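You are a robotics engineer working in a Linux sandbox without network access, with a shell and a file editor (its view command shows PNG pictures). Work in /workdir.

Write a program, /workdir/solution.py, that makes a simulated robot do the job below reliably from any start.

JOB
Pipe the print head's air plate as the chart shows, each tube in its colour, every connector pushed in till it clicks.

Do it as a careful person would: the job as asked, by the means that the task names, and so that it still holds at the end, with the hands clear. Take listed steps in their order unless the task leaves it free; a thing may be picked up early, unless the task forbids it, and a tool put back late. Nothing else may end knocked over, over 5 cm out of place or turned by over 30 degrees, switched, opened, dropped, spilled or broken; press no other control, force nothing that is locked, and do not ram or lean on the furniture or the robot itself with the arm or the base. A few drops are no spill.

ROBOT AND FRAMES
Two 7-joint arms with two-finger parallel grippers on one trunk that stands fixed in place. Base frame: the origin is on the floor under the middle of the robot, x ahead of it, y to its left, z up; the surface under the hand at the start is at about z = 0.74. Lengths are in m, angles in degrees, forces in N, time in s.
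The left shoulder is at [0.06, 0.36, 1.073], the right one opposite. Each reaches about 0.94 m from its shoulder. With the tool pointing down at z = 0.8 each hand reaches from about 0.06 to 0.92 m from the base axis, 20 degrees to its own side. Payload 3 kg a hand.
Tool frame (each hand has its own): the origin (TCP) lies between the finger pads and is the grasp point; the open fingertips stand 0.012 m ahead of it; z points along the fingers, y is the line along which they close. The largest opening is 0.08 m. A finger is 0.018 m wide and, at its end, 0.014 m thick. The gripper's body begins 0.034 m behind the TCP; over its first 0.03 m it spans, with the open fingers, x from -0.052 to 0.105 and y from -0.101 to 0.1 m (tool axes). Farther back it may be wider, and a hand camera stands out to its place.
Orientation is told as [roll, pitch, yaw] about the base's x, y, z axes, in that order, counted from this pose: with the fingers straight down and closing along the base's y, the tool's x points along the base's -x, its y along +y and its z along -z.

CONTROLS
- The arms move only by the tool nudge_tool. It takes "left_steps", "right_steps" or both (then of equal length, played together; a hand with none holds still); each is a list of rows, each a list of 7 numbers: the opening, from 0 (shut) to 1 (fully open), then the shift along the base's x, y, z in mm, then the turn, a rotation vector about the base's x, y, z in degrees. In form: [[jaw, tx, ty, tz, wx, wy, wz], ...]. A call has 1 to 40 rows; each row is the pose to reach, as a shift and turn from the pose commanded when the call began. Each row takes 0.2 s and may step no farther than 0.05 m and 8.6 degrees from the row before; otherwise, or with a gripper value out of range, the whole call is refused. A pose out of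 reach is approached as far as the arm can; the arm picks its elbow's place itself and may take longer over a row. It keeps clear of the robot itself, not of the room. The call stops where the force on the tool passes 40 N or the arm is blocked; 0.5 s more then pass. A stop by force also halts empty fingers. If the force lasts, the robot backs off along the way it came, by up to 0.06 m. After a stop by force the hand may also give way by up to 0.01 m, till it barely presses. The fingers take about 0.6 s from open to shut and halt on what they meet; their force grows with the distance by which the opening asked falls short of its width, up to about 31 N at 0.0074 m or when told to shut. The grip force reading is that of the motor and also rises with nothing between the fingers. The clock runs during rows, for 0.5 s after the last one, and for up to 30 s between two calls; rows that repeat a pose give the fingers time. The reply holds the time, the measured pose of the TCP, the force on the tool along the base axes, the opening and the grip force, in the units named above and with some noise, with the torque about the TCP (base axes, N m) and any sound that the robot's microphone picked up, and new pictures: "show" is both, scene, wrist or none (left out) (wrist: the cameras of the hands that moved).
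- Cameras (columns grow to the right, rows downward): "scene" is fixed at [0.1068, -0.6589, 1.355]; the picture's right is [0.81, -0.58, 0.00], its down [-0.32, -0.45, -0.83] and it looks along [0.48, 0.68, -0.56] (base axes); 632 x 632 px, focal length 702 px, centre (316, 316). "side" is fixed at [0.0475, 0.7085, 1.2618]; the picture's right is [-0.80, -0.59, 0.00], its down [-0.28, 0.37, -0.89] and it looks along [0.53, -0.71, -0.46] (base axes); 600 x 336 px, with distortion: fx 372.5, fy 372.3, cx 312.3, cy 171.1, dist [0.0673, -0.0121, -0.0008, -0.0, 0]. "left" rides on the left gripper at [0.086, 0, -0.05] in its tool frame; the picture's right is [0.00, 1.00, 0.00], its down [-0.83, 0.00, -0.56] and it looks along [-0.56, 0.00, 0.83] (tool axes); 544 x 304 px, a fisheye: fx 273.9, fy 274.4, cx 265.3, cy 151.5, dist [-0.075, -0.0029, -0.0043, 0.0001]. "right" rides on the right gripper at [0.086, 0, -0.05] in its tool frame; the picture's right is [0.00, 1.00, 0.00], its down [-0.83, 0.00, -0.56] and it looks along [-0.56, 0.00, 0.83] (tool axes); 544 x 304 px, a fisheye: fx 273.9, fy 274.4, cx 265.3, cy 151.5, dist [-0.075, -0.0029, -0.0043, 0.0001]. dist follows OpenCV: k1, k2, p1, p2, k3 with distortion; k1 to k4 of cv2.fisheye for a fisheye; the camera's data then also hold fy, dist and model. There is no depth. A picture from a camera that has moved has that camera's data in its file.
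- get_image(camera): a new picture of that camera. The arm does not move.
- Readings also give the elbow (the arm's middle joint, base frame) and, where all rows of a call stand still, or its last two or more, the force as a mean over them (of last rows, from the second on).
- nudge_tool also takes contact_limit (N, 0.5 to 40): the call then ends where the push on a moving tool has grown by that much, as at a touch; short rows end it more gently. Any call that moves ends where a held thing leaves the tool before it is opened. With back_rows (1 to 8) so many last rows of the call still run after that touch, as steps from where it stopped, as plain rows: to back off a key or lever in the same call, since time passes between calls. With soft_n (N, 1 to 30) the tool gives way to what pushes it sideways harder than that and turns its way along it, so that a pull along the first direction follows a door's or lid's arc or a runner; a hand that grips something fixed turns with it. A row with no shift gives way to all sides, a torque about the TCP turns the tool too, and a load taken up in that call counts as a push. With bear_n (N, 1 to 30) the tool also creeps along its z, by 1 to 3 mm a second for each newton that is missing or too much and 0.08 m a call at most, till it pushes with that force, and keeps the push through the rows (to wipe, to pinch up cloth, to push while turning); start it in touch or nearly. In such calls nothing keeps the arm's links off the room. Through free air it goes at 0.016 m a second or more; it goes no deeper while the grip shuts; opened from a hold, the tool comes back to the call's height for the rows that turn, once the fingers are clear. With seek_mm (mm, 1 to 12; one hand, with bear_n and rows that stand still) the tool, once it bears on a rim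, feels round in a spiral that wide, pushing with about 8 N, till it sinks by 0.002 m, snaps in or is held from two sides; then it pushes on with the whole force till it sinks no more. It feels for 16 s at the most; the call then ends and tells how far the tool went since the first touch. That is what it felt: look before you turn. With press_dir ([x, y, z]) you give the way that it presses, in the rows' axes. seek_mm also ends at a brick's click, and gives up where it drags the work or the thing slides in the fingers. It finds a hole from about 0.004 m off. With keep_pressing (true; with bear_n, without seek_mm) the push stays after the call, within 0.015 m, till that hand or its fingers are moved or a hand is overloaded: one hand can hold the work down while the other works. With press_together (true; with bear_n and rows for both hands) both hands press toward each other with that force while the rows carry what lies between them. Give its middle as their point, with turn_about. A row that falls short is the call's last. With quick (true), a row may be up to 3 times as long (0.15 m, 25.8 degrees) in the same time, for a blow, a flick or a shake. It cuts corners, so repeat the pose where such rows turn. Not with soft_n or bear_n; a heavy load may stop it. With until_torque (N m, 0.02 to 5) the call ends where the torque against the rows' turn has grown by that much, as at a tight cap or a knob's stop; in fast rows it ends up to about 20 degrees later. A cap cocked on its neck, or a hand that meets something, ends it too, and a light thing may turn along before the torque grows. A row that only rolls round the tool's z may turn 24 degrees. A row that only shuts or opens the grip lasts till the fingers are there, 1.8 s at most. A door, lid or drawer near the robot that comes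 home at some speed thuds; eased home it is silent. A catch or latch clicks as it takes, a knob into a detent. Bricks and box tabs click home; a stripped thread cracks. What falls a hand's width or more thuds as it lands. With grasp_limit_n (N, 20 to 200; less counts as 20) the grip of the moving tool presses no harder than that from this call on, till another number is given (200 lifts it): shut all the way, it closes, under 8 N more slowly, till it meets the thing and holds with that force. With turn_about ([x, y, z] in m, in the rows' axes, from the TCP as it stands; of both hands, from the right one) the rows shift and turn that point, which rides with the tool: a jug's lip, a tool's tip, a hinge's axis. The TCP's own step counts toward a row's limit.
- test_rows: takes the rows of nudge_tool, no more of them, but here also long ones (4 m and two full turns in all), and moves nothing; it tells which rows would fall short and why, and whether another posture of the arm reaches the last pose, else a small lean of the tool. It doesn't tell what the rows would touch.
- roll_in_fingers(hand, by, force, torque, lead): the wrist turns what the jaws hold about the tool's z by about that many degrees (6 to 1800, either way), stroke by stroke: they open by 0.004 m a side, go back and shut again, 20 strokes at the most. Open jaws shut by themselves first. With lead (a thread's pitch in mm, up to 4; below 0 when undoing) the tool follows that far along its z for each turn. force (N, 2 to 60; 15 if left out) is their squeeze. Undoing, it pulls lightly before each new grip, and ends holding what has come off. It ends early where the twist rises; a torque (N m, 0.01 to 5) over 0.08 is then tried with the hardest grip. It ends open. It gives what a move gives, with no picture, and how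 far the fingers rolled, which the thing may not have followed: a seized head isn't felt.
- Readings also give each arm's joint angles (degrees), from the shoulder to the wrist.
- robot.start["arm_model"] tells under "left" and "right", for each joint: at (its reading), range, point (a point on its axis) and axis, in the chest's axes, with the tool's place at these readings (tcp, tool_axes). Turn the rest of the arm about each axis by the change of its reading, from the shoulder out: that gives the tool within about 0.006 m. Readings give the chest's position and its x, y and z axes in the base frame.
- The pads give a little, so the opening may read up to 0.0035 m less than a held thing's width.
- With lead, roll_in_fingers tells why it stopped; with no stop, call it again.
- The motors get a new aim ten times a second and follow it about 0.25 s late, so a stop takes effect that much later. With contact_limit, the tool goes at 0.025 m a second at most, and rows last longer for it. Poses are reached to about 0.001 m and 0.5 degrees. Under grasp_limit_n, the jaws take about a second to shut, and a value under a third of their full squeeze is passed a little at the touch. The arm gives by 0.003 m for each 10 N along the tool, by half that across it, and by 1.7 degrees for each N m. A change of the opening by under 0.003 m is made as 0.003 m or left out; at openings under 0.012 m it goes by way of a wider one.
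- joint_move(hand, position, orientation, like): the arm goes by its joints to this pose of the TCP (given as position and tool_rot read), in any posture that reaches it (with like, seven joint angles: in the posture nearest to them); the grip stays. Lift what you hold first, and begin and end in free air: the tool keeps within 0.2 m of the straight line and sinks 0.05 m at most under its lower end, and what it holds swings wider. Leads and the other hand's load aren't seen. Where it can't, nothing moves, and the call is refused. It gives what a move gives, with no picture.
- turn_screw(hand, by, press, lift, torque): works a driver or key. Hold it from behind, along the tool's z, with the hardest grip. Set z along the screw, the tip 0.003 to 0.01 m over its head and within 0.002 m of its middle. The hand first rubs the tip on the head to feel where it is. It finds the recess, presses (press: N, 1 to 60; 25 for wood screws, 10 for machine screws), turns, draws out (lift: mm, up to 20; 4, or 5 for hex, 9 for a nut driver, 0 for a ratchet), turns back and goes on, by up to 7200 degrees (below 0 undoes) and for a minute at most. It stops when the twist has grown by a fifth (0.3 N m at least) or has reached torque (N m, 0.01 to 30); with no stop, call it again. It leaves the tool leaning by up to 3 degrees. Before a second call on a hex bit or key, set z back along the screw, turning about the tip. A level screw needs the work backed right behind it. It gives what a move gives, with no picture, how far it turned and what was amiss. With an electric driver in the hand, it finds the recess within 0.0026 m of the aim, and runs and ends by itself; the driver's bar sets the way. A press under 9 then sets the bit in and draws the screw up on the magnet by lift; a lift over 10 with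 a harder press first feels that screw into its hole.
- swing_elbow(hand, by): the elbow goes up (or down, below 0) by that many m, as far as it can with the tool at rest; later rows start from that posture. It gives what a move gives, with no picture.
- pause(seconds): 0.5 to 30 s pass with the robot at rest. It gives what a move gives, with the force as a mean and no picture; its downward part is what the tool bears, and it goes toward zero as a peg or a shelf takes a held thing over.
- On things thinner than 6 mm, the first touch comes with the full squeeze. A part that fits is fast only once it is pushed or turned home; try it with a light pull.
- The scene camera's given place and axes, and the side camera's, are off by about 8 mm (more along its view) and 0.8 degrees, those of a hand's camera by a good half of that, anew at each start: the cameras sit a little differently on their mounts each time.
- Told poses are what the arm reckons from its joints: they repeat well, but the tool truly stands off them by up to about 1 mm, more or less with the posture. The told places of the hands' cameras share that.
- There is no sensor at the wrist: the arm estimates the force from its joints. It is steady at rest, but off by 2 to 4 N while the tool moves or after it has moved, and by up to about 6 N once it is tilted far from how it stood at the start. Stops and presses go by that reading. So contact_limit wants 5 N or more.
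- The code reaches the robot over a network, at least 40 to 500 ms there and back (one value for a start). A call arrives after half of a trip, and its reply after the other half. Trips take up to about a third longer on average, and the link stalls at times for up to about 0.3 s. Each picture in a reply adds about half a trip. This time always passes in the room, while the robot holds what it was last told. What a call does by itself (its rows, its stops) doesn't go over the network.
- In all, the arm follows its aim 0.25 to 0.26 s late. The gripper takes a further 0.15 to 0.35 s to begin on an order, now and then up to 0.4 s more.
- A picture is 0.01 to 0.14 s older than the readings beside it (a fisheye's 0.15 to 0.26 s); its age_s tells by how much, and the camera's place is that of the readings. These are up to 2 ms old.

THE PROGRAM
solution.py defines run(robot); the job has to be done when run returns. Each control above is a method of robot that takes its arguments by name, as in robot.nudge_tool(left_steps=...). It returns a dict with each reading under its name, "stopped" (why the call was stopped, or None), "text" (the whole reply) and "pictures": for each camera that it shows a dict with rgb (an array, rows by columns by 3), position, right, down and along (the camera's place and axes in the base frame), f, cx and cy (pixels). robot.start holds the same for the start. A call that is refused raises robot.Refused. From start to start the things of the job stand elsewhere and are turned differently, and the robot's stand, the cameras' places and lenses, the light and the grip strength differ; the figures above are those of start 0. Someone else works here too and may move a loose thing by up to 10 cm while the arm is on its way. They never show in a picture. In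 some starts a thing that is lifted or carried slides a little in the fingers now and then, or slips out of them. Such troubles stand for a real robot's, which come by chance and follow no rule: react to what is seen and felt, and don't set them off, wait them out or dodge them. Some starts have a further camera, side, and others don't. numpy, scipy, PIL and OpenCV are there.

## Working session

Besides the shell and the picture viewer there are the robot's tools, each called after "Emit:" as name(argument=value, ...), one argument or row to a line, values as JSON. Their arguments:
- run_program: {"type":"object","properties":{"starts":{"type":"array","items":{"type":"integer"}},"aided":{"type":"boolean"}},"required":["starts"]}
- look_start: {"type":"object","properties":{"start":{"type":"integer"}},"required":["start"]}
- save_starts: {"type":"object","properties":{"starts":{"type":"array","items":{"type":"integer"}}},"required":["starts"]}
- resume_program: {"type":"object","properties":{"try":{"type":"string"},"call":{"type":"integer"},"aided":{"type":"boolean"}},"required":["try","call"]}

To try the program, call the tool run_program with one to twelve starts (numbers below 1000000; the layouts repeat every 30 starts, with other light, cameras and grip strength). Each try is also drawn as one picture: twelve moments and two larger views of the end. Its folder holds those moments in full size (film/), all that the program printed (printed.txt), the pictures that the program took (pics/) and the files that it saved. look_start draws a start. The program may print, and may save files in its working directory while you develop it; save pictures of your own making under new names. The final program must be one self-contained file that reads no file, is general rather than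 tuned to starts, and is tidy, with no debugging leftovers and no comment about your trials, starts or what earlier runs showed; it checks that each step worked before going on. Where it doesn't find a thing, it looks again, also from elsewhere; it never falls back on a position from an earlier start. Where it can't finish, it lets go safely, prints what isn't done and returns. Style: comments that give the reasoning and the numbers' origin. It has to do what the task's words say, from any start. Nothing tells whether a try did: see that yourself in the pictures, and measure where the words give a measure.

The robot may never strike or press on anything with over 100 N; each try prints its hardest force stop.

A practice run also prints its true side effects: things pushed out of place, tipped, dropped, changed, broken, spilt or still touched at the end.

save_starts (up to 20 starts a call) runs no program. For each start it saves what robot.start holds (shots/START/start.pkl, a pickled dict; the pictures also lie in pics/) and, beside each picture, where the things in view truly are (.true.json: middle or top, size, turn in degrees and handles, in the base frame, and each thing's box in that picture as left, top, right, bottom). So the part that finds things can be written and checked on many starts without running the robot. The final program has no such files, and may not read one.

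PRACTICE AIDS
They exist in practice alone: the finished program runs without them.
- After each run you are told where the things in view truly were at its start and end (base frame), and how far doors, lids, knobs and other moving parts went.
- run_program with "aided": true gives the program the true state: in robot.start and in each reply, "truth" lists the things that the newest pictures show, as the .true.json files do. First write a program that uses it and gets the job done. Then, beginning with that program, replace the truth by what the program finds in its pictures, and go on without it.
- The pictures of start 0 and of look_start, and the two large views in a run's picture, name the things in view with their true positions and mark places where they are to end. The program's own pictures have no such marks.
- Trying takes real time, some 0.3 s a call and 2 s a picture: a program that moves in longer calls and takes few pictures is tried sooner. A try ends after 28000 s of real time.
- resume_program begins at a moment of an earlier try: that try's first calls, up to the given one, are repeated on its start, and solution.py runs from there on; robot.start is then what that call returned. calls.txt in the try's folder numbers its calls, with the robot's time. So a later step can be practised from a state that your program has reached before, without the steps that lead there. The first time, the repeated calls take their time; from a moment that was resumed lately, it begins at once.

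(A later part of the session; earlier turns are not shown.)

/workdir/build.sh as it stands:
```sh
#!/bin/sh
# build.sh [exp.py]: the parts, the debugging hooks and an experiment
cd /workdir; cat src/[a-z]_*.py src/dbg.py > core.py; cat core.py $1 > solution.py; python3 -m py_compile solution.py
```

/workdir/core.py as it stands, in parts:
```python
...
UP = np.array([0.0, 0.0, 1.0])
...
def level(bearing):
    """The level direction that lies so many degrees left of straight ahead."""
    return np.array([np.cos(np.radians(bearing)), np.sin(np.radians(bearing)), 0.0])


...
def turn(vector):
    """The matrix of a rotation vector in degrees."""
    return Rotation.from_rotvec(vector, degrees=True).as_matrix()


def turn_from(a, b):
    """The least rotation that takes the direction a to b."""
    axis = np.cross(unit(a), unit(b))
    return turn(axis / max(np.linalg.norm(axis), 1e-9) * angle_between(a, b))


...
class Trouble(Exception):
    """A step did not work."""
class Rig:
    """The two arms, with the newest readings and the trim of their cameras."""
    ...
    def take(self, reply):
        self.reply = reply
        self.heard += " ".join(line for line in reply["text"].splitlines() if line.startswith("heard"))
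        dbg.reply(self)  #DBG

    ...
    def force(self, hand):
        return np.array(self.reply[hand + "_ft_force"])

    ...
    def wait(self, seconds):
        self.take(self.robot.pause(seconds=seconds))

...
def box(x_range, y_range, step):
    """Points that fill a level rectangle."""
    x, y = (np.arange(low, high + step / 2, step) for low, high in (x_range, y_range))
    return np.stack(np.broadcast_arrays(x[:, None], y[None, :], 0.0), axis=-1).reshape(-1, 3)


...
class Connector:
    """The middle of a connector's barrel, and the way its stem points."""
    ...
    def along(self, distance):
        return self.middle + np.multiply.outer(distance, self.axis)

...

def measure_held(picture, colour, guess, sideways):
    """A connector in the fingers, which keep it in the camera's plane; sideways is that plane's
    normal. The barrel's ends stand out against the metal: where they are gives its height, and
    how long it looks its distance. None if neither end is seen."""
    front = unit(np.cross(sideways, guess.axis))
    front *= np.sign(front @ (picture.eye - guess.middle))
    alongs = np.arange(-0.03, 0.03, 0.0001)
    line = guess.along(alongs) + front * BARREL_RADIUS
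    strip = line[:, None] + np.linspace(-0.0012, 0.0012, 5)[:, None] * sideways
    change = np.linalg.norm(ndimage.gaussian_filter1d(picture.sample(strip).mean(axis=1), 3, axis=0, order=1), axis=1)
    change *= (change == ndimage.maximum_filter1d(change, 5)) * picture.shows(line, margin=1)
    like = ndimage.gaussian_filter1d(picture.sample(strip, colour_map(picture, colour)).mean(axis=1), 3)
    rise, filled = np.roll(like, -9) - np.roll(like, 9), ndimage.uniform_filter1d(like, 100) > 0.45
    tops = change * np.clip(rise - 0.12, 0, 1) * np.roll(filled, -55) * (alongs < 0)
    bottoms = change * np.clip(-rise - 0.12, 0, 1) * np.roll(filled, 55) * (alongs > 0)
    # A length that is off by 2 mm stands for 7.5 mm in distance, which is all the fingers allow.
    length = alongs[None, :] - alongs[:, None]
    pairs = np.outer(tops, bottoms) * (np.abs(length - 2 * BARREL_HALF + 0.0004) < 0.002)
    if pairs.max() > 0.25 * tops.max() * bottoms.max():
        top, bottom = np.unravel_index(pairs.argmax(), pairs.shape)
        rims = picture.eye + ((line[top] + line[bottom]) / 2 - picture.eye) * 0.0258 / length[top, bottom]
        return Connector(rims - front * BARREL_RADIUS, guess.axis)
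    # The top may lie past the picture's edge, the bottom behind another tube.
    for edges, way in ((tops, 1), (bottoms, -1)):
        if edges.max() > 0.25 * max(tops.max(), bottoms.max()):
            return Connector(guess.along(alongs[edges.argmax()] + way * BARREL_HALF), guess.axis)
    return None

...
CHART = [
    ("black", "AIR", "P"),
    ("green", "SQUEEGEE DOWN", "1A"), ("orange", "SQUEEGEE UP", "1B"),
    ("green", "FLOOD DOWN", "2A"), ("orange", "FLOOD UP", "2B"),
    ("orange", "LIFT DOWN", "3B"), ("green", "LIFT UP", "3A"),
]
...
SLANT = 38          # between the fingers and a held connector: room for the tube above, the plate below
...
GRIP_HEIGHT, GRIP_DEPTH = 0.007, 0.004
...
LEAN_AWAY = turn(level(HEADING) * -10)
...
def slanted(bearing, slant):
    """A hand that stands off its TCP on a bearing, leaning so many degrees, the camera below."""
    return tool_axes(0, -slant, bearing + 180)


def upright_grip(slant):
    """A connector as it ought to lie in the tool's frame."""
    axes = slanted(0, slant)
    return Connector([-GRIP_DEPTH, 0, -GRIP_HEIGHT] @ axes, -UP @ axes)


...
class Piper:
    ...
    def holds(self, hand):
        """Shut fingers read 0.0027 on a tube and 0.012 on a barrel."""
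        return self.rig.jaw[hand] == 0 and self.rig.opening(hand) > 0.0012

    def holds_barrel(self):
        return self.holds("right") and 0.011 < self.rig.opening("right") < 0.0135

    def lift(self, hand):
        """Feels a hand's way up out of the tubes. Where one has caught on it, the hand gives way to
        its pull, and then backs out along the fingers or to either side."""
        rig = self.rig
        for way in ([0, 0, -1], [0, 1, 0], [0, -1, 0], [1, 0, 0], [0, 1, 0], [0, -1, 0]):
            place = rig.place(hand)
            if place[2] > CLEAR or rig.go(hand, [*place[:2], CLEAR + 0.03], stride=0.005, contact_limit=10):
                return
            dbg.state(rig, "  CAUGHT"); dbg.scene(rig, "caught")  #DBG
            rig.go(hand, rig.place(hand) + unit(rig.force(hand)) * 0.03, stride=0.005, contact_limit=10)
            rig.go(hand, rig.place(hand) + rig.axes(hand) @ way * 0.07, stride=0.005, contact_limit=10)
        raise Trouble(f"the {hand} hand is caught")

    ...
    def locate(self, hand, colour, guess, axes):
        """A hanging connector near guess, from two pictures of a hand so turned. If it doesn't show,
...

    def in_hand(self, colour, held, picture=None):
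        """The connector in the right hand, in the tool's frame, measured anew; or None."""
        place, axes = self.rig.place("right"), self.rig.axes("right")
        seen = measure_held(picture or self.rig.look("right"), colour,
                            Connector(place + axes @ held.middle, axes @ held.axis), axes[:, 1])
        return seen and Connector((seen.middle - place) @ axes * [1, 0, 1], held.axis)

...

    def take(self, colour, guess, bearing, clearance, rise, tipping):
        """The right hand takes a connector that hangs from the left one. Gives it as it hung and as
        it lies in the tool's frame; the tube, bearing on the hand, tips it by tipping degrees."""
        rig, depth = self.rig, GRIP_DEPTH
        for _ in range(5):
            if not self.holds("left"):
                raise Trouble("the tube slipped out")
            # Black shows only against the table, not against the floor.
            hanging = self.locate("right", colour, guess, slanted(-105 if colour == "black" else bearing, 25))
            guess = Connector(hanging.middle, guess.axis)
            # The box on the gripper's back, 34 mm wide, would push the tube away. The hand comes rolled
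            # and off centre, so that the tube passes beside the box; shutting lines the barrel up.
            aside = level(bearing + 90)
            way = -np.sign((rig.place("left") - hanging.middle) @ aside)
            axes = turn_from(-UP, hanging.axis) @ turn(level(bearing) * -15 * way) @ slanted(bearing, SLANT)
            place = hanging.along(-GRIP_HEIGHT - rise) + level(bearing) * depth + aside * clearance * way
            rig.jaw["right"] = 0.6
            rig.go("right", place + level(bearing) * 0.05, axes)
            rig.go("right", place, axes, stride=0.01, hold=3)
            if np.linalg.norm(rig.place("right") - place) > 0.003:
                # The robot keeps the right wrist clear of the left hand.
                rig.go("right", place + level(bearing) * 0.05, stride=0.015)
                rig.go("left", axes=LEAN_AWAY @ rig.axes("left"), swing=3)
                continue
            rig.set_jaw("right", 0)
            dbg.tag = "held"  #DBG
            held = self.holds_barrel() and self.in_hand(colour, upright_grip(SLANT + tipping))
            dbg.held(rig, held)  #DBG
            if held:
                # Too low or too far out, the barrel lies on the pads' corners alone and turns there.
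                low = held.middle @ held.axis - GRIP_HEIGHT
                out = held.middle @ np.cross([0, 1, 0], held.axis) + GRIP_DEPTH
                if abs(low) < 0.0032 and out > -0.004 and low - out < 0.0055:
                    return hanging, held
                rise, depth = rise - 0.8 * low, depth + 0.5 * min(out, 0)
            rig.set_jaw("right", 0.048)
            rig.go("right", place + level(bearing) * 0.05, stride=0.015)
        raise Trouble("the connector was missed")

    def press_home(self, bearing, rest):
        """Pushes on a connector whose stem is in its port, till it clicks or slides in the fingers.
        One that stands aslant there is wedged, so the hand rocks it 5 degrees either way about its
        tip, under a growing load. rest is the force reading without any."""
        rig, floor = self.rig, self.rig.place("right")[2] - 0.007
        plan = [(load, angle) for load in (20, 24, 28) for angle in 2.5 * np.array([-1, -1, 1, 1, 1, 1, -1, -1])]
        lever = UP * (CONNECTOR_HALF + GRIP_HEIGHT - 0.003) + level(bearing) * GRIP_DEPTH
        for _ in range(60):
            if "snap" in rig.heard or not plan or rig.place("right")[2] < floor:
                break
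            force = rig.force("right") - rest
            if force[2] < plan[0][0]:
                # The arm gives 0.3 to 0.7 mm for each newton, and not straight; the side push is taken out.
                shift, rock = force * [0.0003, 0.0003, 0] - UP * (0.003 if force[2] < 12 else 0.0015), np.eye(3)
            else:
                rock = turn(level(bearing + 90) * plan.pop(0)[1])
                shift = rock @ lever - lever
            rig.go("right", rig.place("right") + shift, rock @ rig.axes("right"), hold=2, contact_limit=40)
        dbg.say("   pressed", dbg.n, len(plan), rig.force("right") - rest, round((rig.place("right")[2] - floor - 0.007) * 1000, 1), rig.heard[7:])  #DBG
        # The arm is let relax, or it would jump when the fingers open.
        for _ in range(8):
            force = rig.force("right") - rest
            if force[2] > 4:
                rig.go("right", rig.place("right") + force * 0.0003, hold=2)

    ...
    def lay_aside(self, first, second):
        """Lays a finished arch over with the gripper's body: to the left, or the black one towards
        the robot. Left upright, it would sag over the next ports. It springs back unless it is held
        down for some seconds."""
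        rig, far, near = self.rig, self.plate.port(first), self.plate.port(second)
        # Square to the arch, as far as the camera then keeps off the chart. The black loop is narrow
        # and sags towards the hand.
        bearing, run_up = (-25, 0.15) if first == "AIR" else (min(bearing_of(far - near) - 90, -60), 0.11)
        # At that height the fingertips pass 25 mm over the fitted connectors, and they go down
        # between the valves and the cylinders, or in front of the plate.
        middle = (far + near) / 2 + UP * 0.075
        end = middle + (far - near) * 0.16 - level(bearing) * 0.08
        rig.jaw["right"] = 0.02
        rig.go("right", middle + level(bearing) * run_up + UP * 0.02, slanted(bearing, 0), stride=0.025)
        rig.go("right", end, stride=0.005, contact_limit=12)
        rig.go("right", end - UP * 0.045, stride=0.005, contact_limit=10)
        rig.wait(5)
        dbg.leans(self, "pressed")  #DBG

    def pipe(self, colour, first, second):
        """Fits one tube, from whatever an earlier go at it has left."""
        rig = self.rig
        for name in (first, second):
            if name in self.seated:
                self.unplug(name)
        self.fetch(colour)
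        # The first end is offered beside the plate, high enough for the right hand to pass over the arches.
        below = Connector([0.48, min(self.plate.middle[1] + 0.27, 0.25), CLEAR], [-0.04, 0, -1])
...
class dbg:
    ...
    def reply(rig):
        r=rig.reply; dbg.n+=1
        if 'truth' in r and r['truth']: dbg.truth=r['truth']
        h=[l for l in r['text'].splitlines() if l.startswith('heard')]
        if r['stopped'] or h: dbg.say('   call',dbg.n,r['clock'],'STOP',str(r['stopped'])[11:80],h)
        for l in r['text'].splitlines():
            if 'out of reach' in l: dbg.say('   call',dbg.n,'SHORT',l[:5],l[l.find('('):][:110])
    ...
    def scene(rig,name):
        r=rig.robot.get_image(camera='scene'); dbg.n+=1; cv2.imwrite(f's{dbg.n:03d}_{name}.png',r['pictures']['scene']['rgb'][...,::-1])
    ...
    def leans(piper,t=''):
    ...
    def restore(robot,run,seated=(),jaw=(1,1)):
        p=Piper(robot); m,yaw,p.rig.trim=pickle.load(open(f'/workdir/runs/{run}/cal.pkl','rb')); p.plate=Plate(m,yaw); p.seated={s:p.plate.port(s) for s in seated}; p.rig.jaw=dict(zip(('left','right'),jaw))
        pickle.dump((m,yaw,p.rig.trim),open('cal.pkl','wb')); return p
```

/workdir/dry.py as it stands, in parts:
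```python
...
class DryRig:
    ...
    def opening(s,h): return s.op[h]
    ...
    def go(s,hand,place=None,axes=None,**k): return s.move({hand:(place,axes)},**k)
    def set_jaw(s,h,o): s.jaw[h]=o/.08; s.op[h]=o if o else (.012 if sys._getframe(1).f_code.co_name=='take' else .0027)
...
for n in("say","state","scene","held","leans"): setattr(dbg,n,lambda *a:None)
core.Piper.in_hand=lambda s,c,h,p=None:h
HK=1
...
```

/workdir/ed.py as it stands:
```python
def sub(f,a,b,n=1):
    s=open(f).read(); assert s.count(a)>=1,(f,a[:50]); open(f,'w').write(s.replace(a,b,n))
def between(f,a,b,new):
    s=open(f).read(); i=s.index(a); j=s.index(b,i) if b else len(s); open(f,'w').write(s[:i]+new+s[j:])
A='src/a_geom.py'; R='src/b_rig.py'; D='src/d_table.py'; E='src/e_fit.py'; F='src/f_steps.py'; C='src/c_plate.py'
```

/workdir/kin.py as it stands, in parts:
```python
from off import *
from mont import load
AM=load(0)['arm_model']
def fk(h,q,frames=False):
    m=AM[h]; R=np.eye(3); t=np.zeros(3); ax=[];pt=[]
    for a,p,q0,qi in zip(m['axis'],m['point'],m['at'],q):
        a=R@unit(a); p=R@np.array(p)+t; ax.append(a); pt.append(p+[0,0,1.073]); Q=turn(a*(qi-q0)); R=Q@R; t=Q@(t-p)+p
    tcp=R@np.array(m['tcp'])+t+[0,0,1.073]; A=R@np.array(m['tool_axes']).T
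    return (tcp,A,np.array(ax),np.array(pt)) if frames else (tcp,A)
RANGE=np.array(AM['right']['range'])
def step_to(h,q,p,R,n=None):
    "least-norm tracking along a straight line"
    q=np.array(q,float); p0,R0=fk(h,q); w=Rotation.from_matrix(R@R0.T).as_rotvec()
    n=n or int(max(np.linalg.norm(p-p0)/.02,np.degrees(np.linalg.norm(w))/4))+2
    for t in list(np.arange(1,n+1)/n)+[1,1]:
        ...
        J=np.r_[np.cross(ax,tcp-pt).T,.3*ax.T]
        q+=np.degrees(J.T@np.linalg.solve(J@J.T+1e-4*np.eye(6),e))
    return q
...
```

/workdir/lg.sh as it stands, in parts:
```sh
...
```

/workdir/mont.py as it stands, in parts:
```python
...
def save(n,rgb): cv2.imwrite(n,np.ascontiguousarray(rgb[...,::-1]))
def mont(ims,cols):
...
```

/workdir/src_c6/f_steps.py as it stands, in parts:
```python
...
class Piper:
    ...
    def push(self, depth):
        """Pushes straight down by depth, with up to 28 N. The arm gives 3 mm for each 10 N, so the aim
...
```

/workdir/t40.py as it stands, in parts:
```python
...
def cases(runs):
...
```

View /workdir/v/a.png

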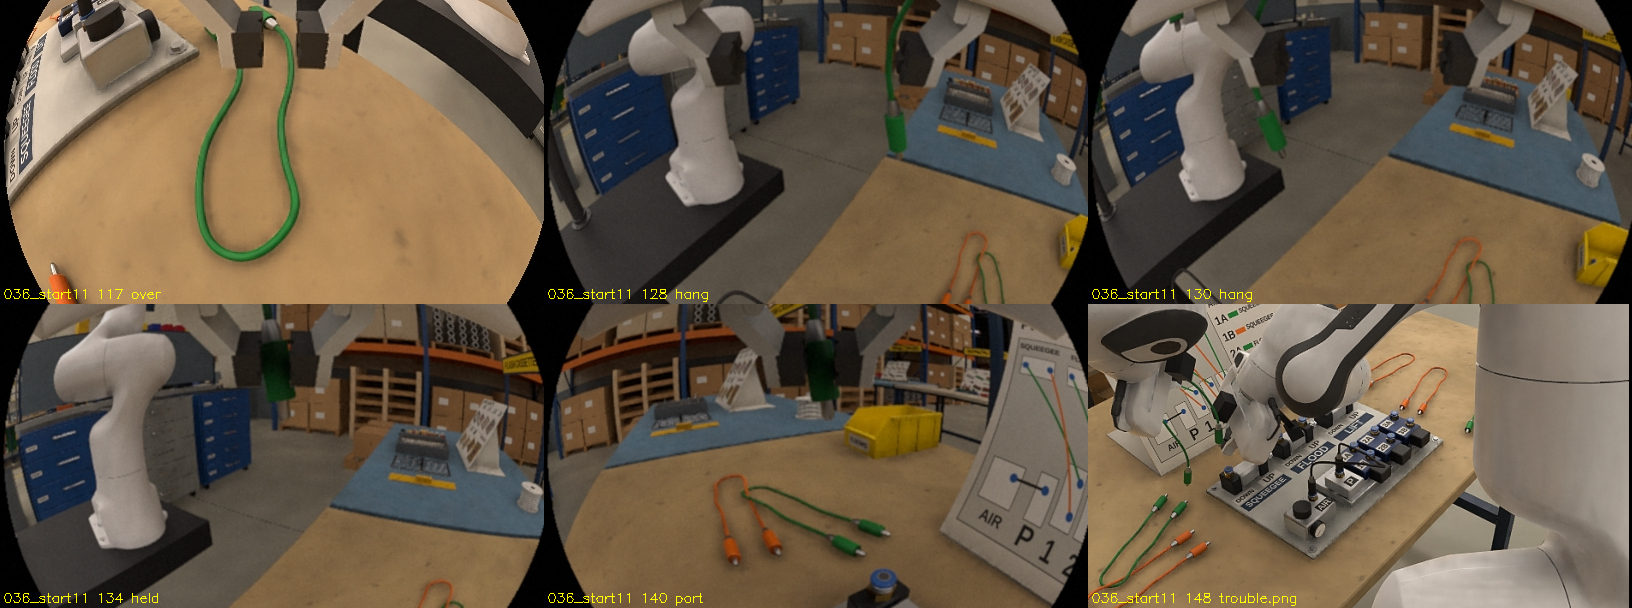

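```bash
cd /workdir && python3 - <<'E'
import cv2,numpy as np,glob
from mont import *
fs=[sorted(glob.glob(f'runs/036_start{s}/s*_{n}.png'))[k] for s,n,k in ((19,'caught',1),(19,'caught',2),(19,'end',0),(3,'caught',2),(3,'caught',3),(3,'end',0))]
save('v/a.png',mont([np.ascontiguousarray(cv2.imread(f)[130:480,90:540,::-1]) for f in fs],3))
E
grep -h "held 134\|held 143" runs/036_start11/log.txt
```

```text
   held 134 [7.9,-4.0]  op 0.0112
   held 143 [7.7,-4.0] tip [-0.1,0.6,2.1]   op 0.0112
```

View /workdir/v/a.png

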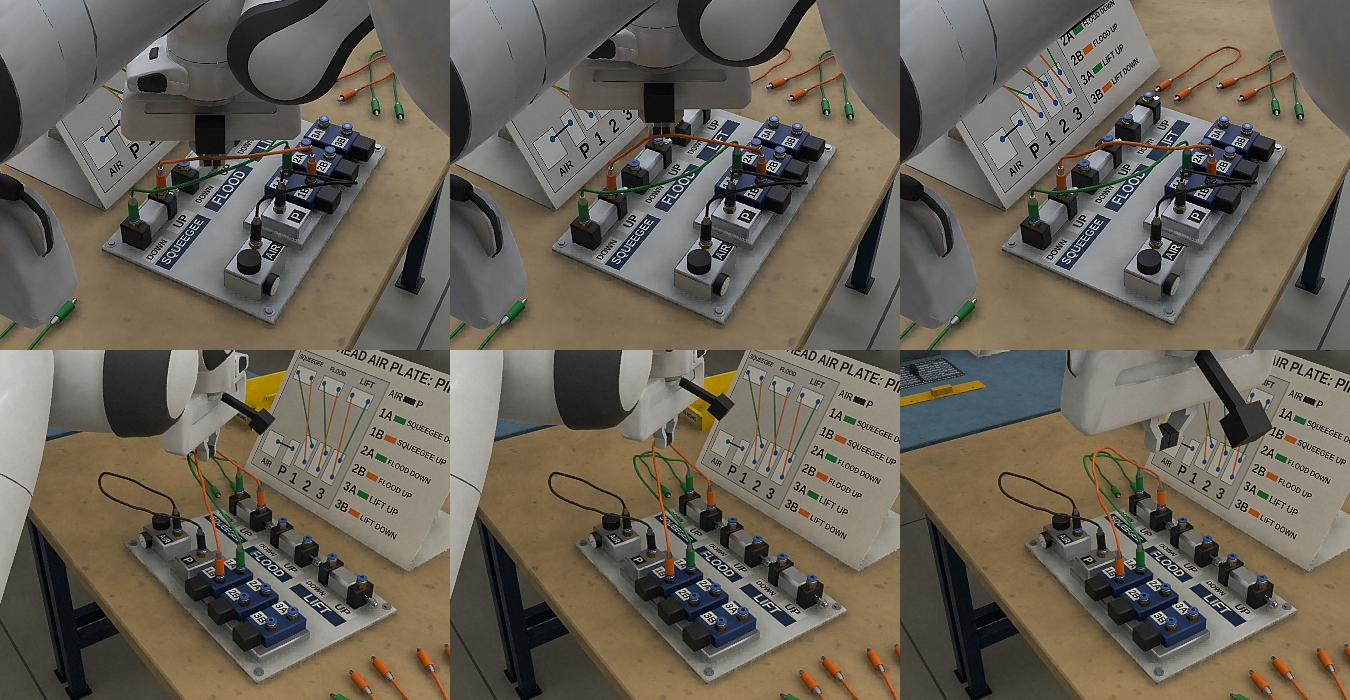

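```bash
cd /workdir && cat > e2.py <<'E'
from ed import *
sub(F,'CLEAR + 0.03], stride=0.005, contact_limit=10):','CLEAR + 0.03], stride=0.005, contact_limit=20):')
sub(F,'* 0.03, stride=0.005, contact_limit=10)\n            rig.go(hand, rig.place(hand) + rig.axes(hand) @ way * 0.07, stride=0.005, contact_limit=10)','* 0.03, stride=0.005, contact_limit=15)\n            rig.go(hand, rig.place(hand) + rig.axes(hand) @ way * 0.07, stride=0.005, contact_limit=15)')
sub(F,'rig.go("right", end, stride=0.005, contact_limit=12)','rig.go("right", end, stride=0.005, contact_limit=18)')
sub(F,'rig.go("right", end - UP * 0.045, stride=0.005, contact_limit=10)','rig.go("right", end - UP * 0.045, stride=0.005, contact_limit=12)')
between(F,'    def take(self, colour','    def press_home','''    def take(self, colour, guess, bearing, clearance, rise, tipping):
        """The right hand takes a connector that hangs from the left one. Gives it as it hung and as
        it lies in the tool's frame; the tube, bearing on the hand, tips it by tipping degrees."""
        rig, depth, aside = self.rig, GRIP_DEPTH, level(bearing + 90)
        for attempt in range(6):
            if not self.holds("left"):
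                raise Trouble("the tube slipped out")
            # Black shows only against the table, not against the floor.
            hanging = self.locate("right", colour, guess, slanted(-105 if colour == "black" else bearing, 25))
            guess = Connector(hanging.middle, guess.axis)
            # The box on the gripper's back, 34 mm wide, would push the tube away. The hand comes rolled
            # and off centre, so that the tube passes beside the box; shutting lines the barrel up.
            way = -np.sign((rig.place("left") - hanging.middle) @ aside)
            # A bend at the connector's root tilts it, but hardly the tube at the height of the box.
            bend = (hanging.axis - guess.axis) @ aside
            course = hanging.axis - aside * bend * (0.7 if bend * way > 0 else 0)
            axes = turn_from(-UP, course) @ turn(level(bearing) * -(15 + 4 * (attempt % 3)) * way) @ slanted(bearing, SLANT)
            place = hanging.along(-GRIP_HEIGHT - rise) + level(bearing) * depth + aside * clearance * way
            rig.jaw["right"] = 0.6
            rig.go("right", place + level(bearing) * 0.05, axes)
            rig.go("right", place, axes, stride=0.01, hold=3)
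            if np.linalg.norm(rig.place("right") - place) > 0.003:
                # The robot keeps the right wrist clear of the left hand.
                rig.go("right", place + level(bearing) * 0.05, stride=0.015)
                rig.go("left", axes=LEAN_AWAY @ rig.axes("left"), swing=3)
                continue
            rig.set_jaw("right", 0)
            dbg.tag = "held"  #DBG
            # On the pads' corners alone, a barrel sinks in deeper and would turn under the push.
            held = self.holds_barrel() and rig.opening("right") > 0.0115 and self.in_hand(
                colour, upright_grip(SLANT + tipping), both_ends=attempt < 2)
            dbg.held(rig, held)  #DBG
            if held:
                low = held.middle @ held.axis - GRIP_HEIGHT
                out = -held.middle @ np.cross([0, 1, 0], held.axis) - GRIP_DEPTH
                if abs(low) < 0.0032 and out < 0.004 and low + out < 0.0055:
                    return hanging, held
                rise, depth = rise - 0.8 * low, depth - 0.5 * max(out, 0)
            rig.set_jaw("right", 0.048)
            rig.go("right", place + level(bearing) * 0.05, stride=0.015)
        raise Trouble("the connector was missed")

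''')
sub(F,'def in_hand(self, colour, held, picture=None):','def in_hand(self, colour, held, picture=None, both_ends=False):')
sub(F,'axes @ held.axis), axes[:, 1])','axes @ held.axis), axes[:, 1], both_ends)')
sub(E,'def measure_held(picture, colour, guess, sideways):','def measure_held(picture, colour, guess, sideways, both_ends=False):')
sub(E,'''how long it looks its distance. None if neither end is seen."""''','''how long it looks its distance. One end will do for the height, unless both_ends are asked for."""''')
sub(E,'''        if edges.max() > 0.25 * max(''','''        if not both_ends and edges.max() > 0.25 * max(''')
E
python3 e2.py && sed -i 's/lambda s,c,h,p=None:h/lambda s,c,h,p=None,**k:h/' dry.py && cat > exp.py <<'E'
def run(robot):
    p=dbg.restore(robot,'036_start11',('AIR','P'))
    p.pipe(*CHART[1]); dbg.scene(p.rig,'end')
E
./build.sh exp.py; python3 - <<'E'
from t40 import *
import collections
g=collections.defaultdict(list)
for run,r,p,R,t in cases(['026','036']):
    if r['tag']=='held': g[run[14:]].append(round(r['reply']['right_opening']*1e4))
print({k:sorted(v)[:3] for k,v in g.items()})
E
```

```text
{'0': [118, 119, 119], '1': [115, 115, 115], '11': [111, 112, 114], '13': [120, 120, 120], '15': [114, 117, 117], '19': [119, 119, 122], '22': [120, 120, 120], '25': [112, 115, 115], '3': [115, 119, 119], '7': [115, 115, 115]}
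```

Emit:
resume_program(
  try="036_start11",
  call=110,
  aided=true,
)

```text
start 11: the program ran to its end; ended at 370 s after 101 calls; force stops 0; side effects: none; picture: runs/037_start11/film.png
truly, at the start (base frame, m): black air tube middle [0.369, 0.41, 0.742]; black tube connector middle [0.41, 0.314, 0.746], turned -146.0 degrees; black tube connector middle [0.443, 0.336, 0.747], turned -150.0 degrees; green air tube middle [0.678, 0.38, 0.744]; green tube connector middle [0.693, 0.278, 0.746], turned 17.0 degrees; green tube connector middle [0.732, 0.289, 0.746], turned 21.0 degrees; orange air tube middle [0.622, 0.42, 0.745]; orange tube connector middle [0.595, 0.318, 0.746], turned 176.0 degrees; orange tube connector middle [0.635, 0.317, 0.746], turned 176.0 degrees; green air tube middle [0.432, -0.331, 0.743]; green tube connector middle [0.385, -0.238, 0.746], turned 45.0 degrees; green tube connector middle [0.423, -0.227, 0.746], turned -175.0 degrees; orange air tube middle [0.577, -0.318, 0.743]; orange tube connector middle [0.532, -0.224, 0.746], turned 117.0 degrees; orange tube connector middle [0.571, -0.214, 0.746], turned 33.0 degrees; green air tube middle [0.448, 0.294, 0.743]
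truly, at the end (base frame, m): black air tube middle [0.448, 0.114, 0.872]; black tube connector middle [0.503, 0.146, 0.809], turned 105.0 degrees; black tube connector middle [0.506, 0.075, 0.809], turned 125.0 degrees; green air tube middle [0.678, 0.38, 0.744]; green tube connector middle [0.693, 0.278, 0.746], turned 17.0 degrees; green tube connector middle [0.732, 0.289, 0.746], turned 21.0 degrees; orange air tube middle [0.622, 0.42, 0.745]; orange tube connector middle [0.595, 0.318, 0.746], turned 176.0 degrees; orange tube connector middle [0.635, 0.317, 0.746], turned 176.0 degrees; green air tube middle [0.432, -0.331, 0.743]; green tube connector middle [0.385, -0.238, 0.746], turned 45.0 degrees; green tube connector middle [0.423, -0.227, 0.746], turned -175.0 degrees; orange air tube middle [0.577, -0.318, 0.743]; orange tube connector middle [0.532, -0.224, 0.746], turned 117.0 degrees; orange tube connector middle [0.571, -0.214, 0.746], turned 33.0 degrees; green air tube middle [0.577, 0.125, 0.885]
```

```bash
cd /workdir && ./lg.sh 037_start11
```

```text
best left green 0.5 [0.446,0.311,0.744] -130.3543 0.128|over -0.5 0.8756|locate 20 off [-2.4,-10.6,4.7] tilt [12.1,7.9] 0.97 0.86 |held 24 [9.5,-9.0] |locate 30 off [-0.9,0.5,-2.5] tilt [4.8,4.4] 0.98 0.95 |held 34 [4.6,-1.7] |port SQUEEGEE DOWN 2 [-0.89,-0.746,0.064] [-1.7,-2.1,-1.7]|held 43 [4.6,-1.7] tip [-0.4,-0.1,1.8]  |call 45 272.7 STOP r5 sank|held 45 [4.6,-1.7] tip [0.2,-0.6,-7.2]  |held 46 [4.8,-2.1] tip [0.4,-0.2,-7.5]  |call 52 279.8 STOP  ['snap']|pressed 52 24 [0.1,-0.4,18.0] -1.9 snap|call 53 OFF right 0.0059 0 [35,58,13,82,32,4,-53]|locate 65 off [3.0,-8.2,9.9] tilt [6.8,2.9] 0.8 0.75 |held 69 [10.0,-4.8] |port 1A 2 [0.187,-0.205,-0.14] [-4.8,-4.8,-4.8]|held 82 [10.1,-4.8] tip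 [-0.2,-0.3,1.8]  |call 83 327.7 STOP r5 sank ['snap']|held 83 [10.1,-4.8] tip [0.4,-0.4,-10.1] snap |call 89 OFF right 0.0049 0 [36,53,16,70,-15,60,-66]|call 90 OFF right 0.0055 0 [37,57,16,68,-16,57,-65]|LEAN 92 pressed 1A:51/24 P:57/73|call 93 356.1 STOP r15 changed by as much as was |CAUGHT call 93 t 356.1 l [0.46,0.36,1.12] [0,0,-90] r [0.579,0.19,0.886] [0,0,120]|LEAN 100 done 1A:29/102 P:57/73|
```

```bash
cd /workdir && python3 - <<'E'
from ed import *
sub(F,'''            # On the pads' corners alone, a barrel sinks in deeper and would turn under the push.
            held = self.holds_barrel() and rig.opening("right") > 0.0115 and self.in_hand(
                colour, upright_grip(SLANT + tipping), both_ends=attempt < 2)''','''            held = self.holds_barrel() and self.in_hand(colour, upright_grip(SLANT + tipping), both_ends=attempt < 3)''')
sub(F,'''            if held:
                low''','''            if held:
                # Too low or too far out, a barrel lies on the pads' corners alone and turns under the push.
                low''')
sub(F,'0.011 < self.rig.opening("right") < 0.0135','0.0105 < self.rig.opening("right") < 0.0135')
import cv2,numpy as np,glob
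from mont import *
fs=sorted(glob.glob(f'runs/037_start11/s*.png'))[:3]
save('v/a.png',mont([np.ascontiguousarray(cv2.imread(f)[100:450,90:540,::-1]) for f in fs],3))
E
cat > exp.py <<'E'
def run(robot):
    rig=Rig(robot); rig.jaw['right']=.25; print(rig.force('right'))
    for k in range(5):
        ok=rig.go('right',rig.place('right')+UP*.035,stride=.005,contact_limit=20); print(ok,rig.place('right'),rig.force('right'),rig.reply['right_ft_torque'])
E
./build.sh exp.py; sed -n 1,3p runs/037_start11/calls.txt; tail -12 runs/037_start11/calls.txt | tr '\n' '|'
```

```text
1 3.0 s nudge_tool
2 4.2 s joint_move
3 5.9 s nudge_tool
200 346.8 s nudge_tool|201 352.3 s pause|202 352.4 s get_image|203 356.1 s nudge_tool|204 356.1 s get_image|205 357.9 s nudge_tool|206 361.5 s nudge_tool|207 366.9 s nudge_tool|208 369.8 s nudge_tool|209 369.9 s get_image|210 370.0 s get_image|211 370.1 s get_image|
```

View /workdir/v/a.png

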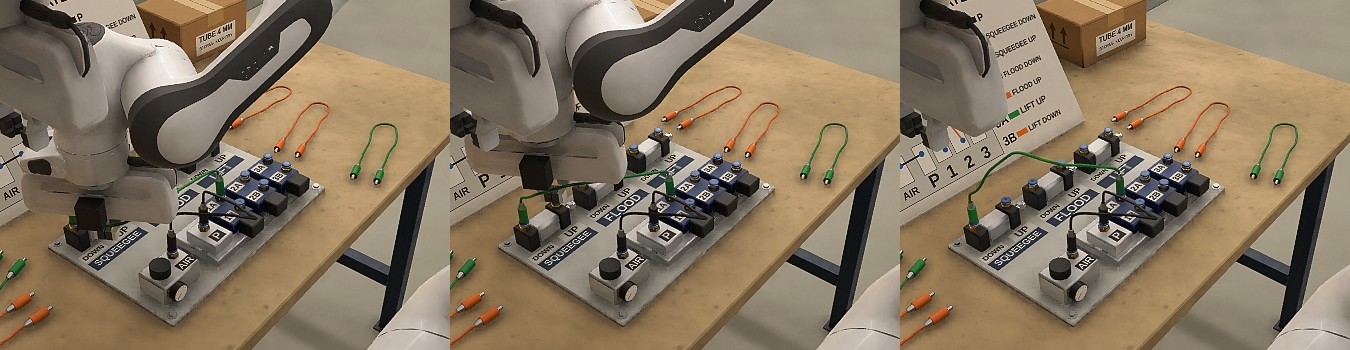

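Emit:
resume_program(
  try="037_start11",
  call=202,
)

```text
start 11: the program ran to its end; ended at 363 s after 5 calls; force stops 1, the hardest at 41 N; side effects: air tube green is still touched; picture: runs/038_start11/film.png
truly, at the start (base frame, m): black air tube middle [0.369, 0.41, 0.742]; black tube connector middle [0.41, 0.314, 0.746], turned -146.0 degrees; black tube connector middle [0.443, 0.336, 0.747], turned -150.0 degrees; green air tube middle [0.678, 0.38, 0.744]; green tube connector middle [0.693, 0.278, 0.746], turned 17.0 degrees; green tube connector middle [0.732, 0.289, 0.746], turned 21.0 degrees; orange air tube middle [0.622, 0.42, 0.745]; orange tube connector middle [0.595, 0.318, 0.746], turned 176.0 degrees; orange tube connector middle [0.635, 0.317, 0.746], turned 176.0 degrees; green air tube middle [0.432, -0.331, 0.743]; green tube connector middle [0.385, -0.238, 0.746], turned 45.0 degrees; green tube connector middle [0.423, -0.227, 0.746], turned -175.0 degrees; orange air tube middle [0.577, -0.318, 0.743]; orange tube connector middle [0.532, -0.224, 0.746], turned 117.0 degrees; orange tube connector middle [0.571, -0.214, 0.746], turned 33.0 degrees; green air tube middle [0.448, 0.294, 0.743]
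truly, at the end (base frame, m): black air tube middle [0.448, 0.114, 0.872]; black tube connector middle [0.503, 0.146, 0.809], turned 105.0 degrees; black tube connector middle [0.506, 0.075, 0.809], turned 125.0 degrees; green air tube middle [0.678, 0.38, 0.744]; green tube connector middle [0.693, 0.278, 0.746], turned 17.0 degrees; green tube connector middle [0.732, 0.289, 0.746], turned 21.0 degrees; orange air tube middle [0.622, 0.42, 0.745]; orange tube connector middle [0.595, 0.318, 0.746], turned 176.0 degrees; orange tube connector middle [0.635, 0.317, 0.746], turned 176.0 degrees; green air tube middle [0.432, -0.331, 0.743]; green tube connector middle [0.385, -0.238, 0.746], turned 45.0 degrees; green tube connector middle [0.423, -0.227, 0.746], turned -175.0 degrees; orange air tube middle [0.577, -0.318, 0.743]; orange tube connector middle [0.532, -0.224, 0.746], turned 117.0 degrees; orange tube connector middle [0.571, -0.214, 0.746], turned 33.0 degrees; green air tube middle [0.571, 0.13, 0.889]
[-0.9 -1.7 -1.3]
True [0.5753 0.1972 0.8625] [ 3.9 -7.2 -5. ] [0.29, 0.05, 0.08]
True [0.5795 0.1903 0.8879] [ 13.3 -13.4 -18.5] [0.09, 0.22, -0.01]
False [0.5808 0.1866 0.9008] [ 2.3 -2.  -2.4] [-0.06, -0.08, -0.1]
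True [0.5831 0.182  0.928 ] [  4.8  -6.5 -11. ] [-0.1, -0.19, 0.17]
True [0.5867 0.178  0.9529] [ 11.6 -11.4 -25.7] [0.06, -0.58, 0.42]
```

```bash
cd /workdir && cat > e3.py <<'E'
from ed import *
between(F,'''        end = middle + (far - near) * 0.16''','''    def pipe(self''','''        start = middle + level(bearing) * run_up + UP * 0.02
        end = middle + (far - near) * 0.12 - level(bearing) * 0.08
        rig.jaw["right"] = 0.02
        rig.go("right", start, slanted(bearing, 0), stride=0.025)
        rig.go("right", end, stride=0.005, contact_limit=18)
        rig.go("right", end - UP * 0.045, stride=0.005, contact_limit=12)
        rig.wait(5)
        dbg.leans(self, "pressed")  #DBG
        # The arch lies tight round the fingers and would hang on to them, so they leave as they came.
        rig.go("right", end + level(bearing) * 0.035, stride=0.005, contact_limit=18)
        rig.go("right", start, stride=0.005, contact_limit=18)

''')
sub(F,'CLEAR + 0.03], stride=0.005, contact_limit=20):','CLEAR + 0.03], stride=0.005, contact_limit=15):')
E
python3 e3.py && ./build.sh
```

```text
(no output)
```

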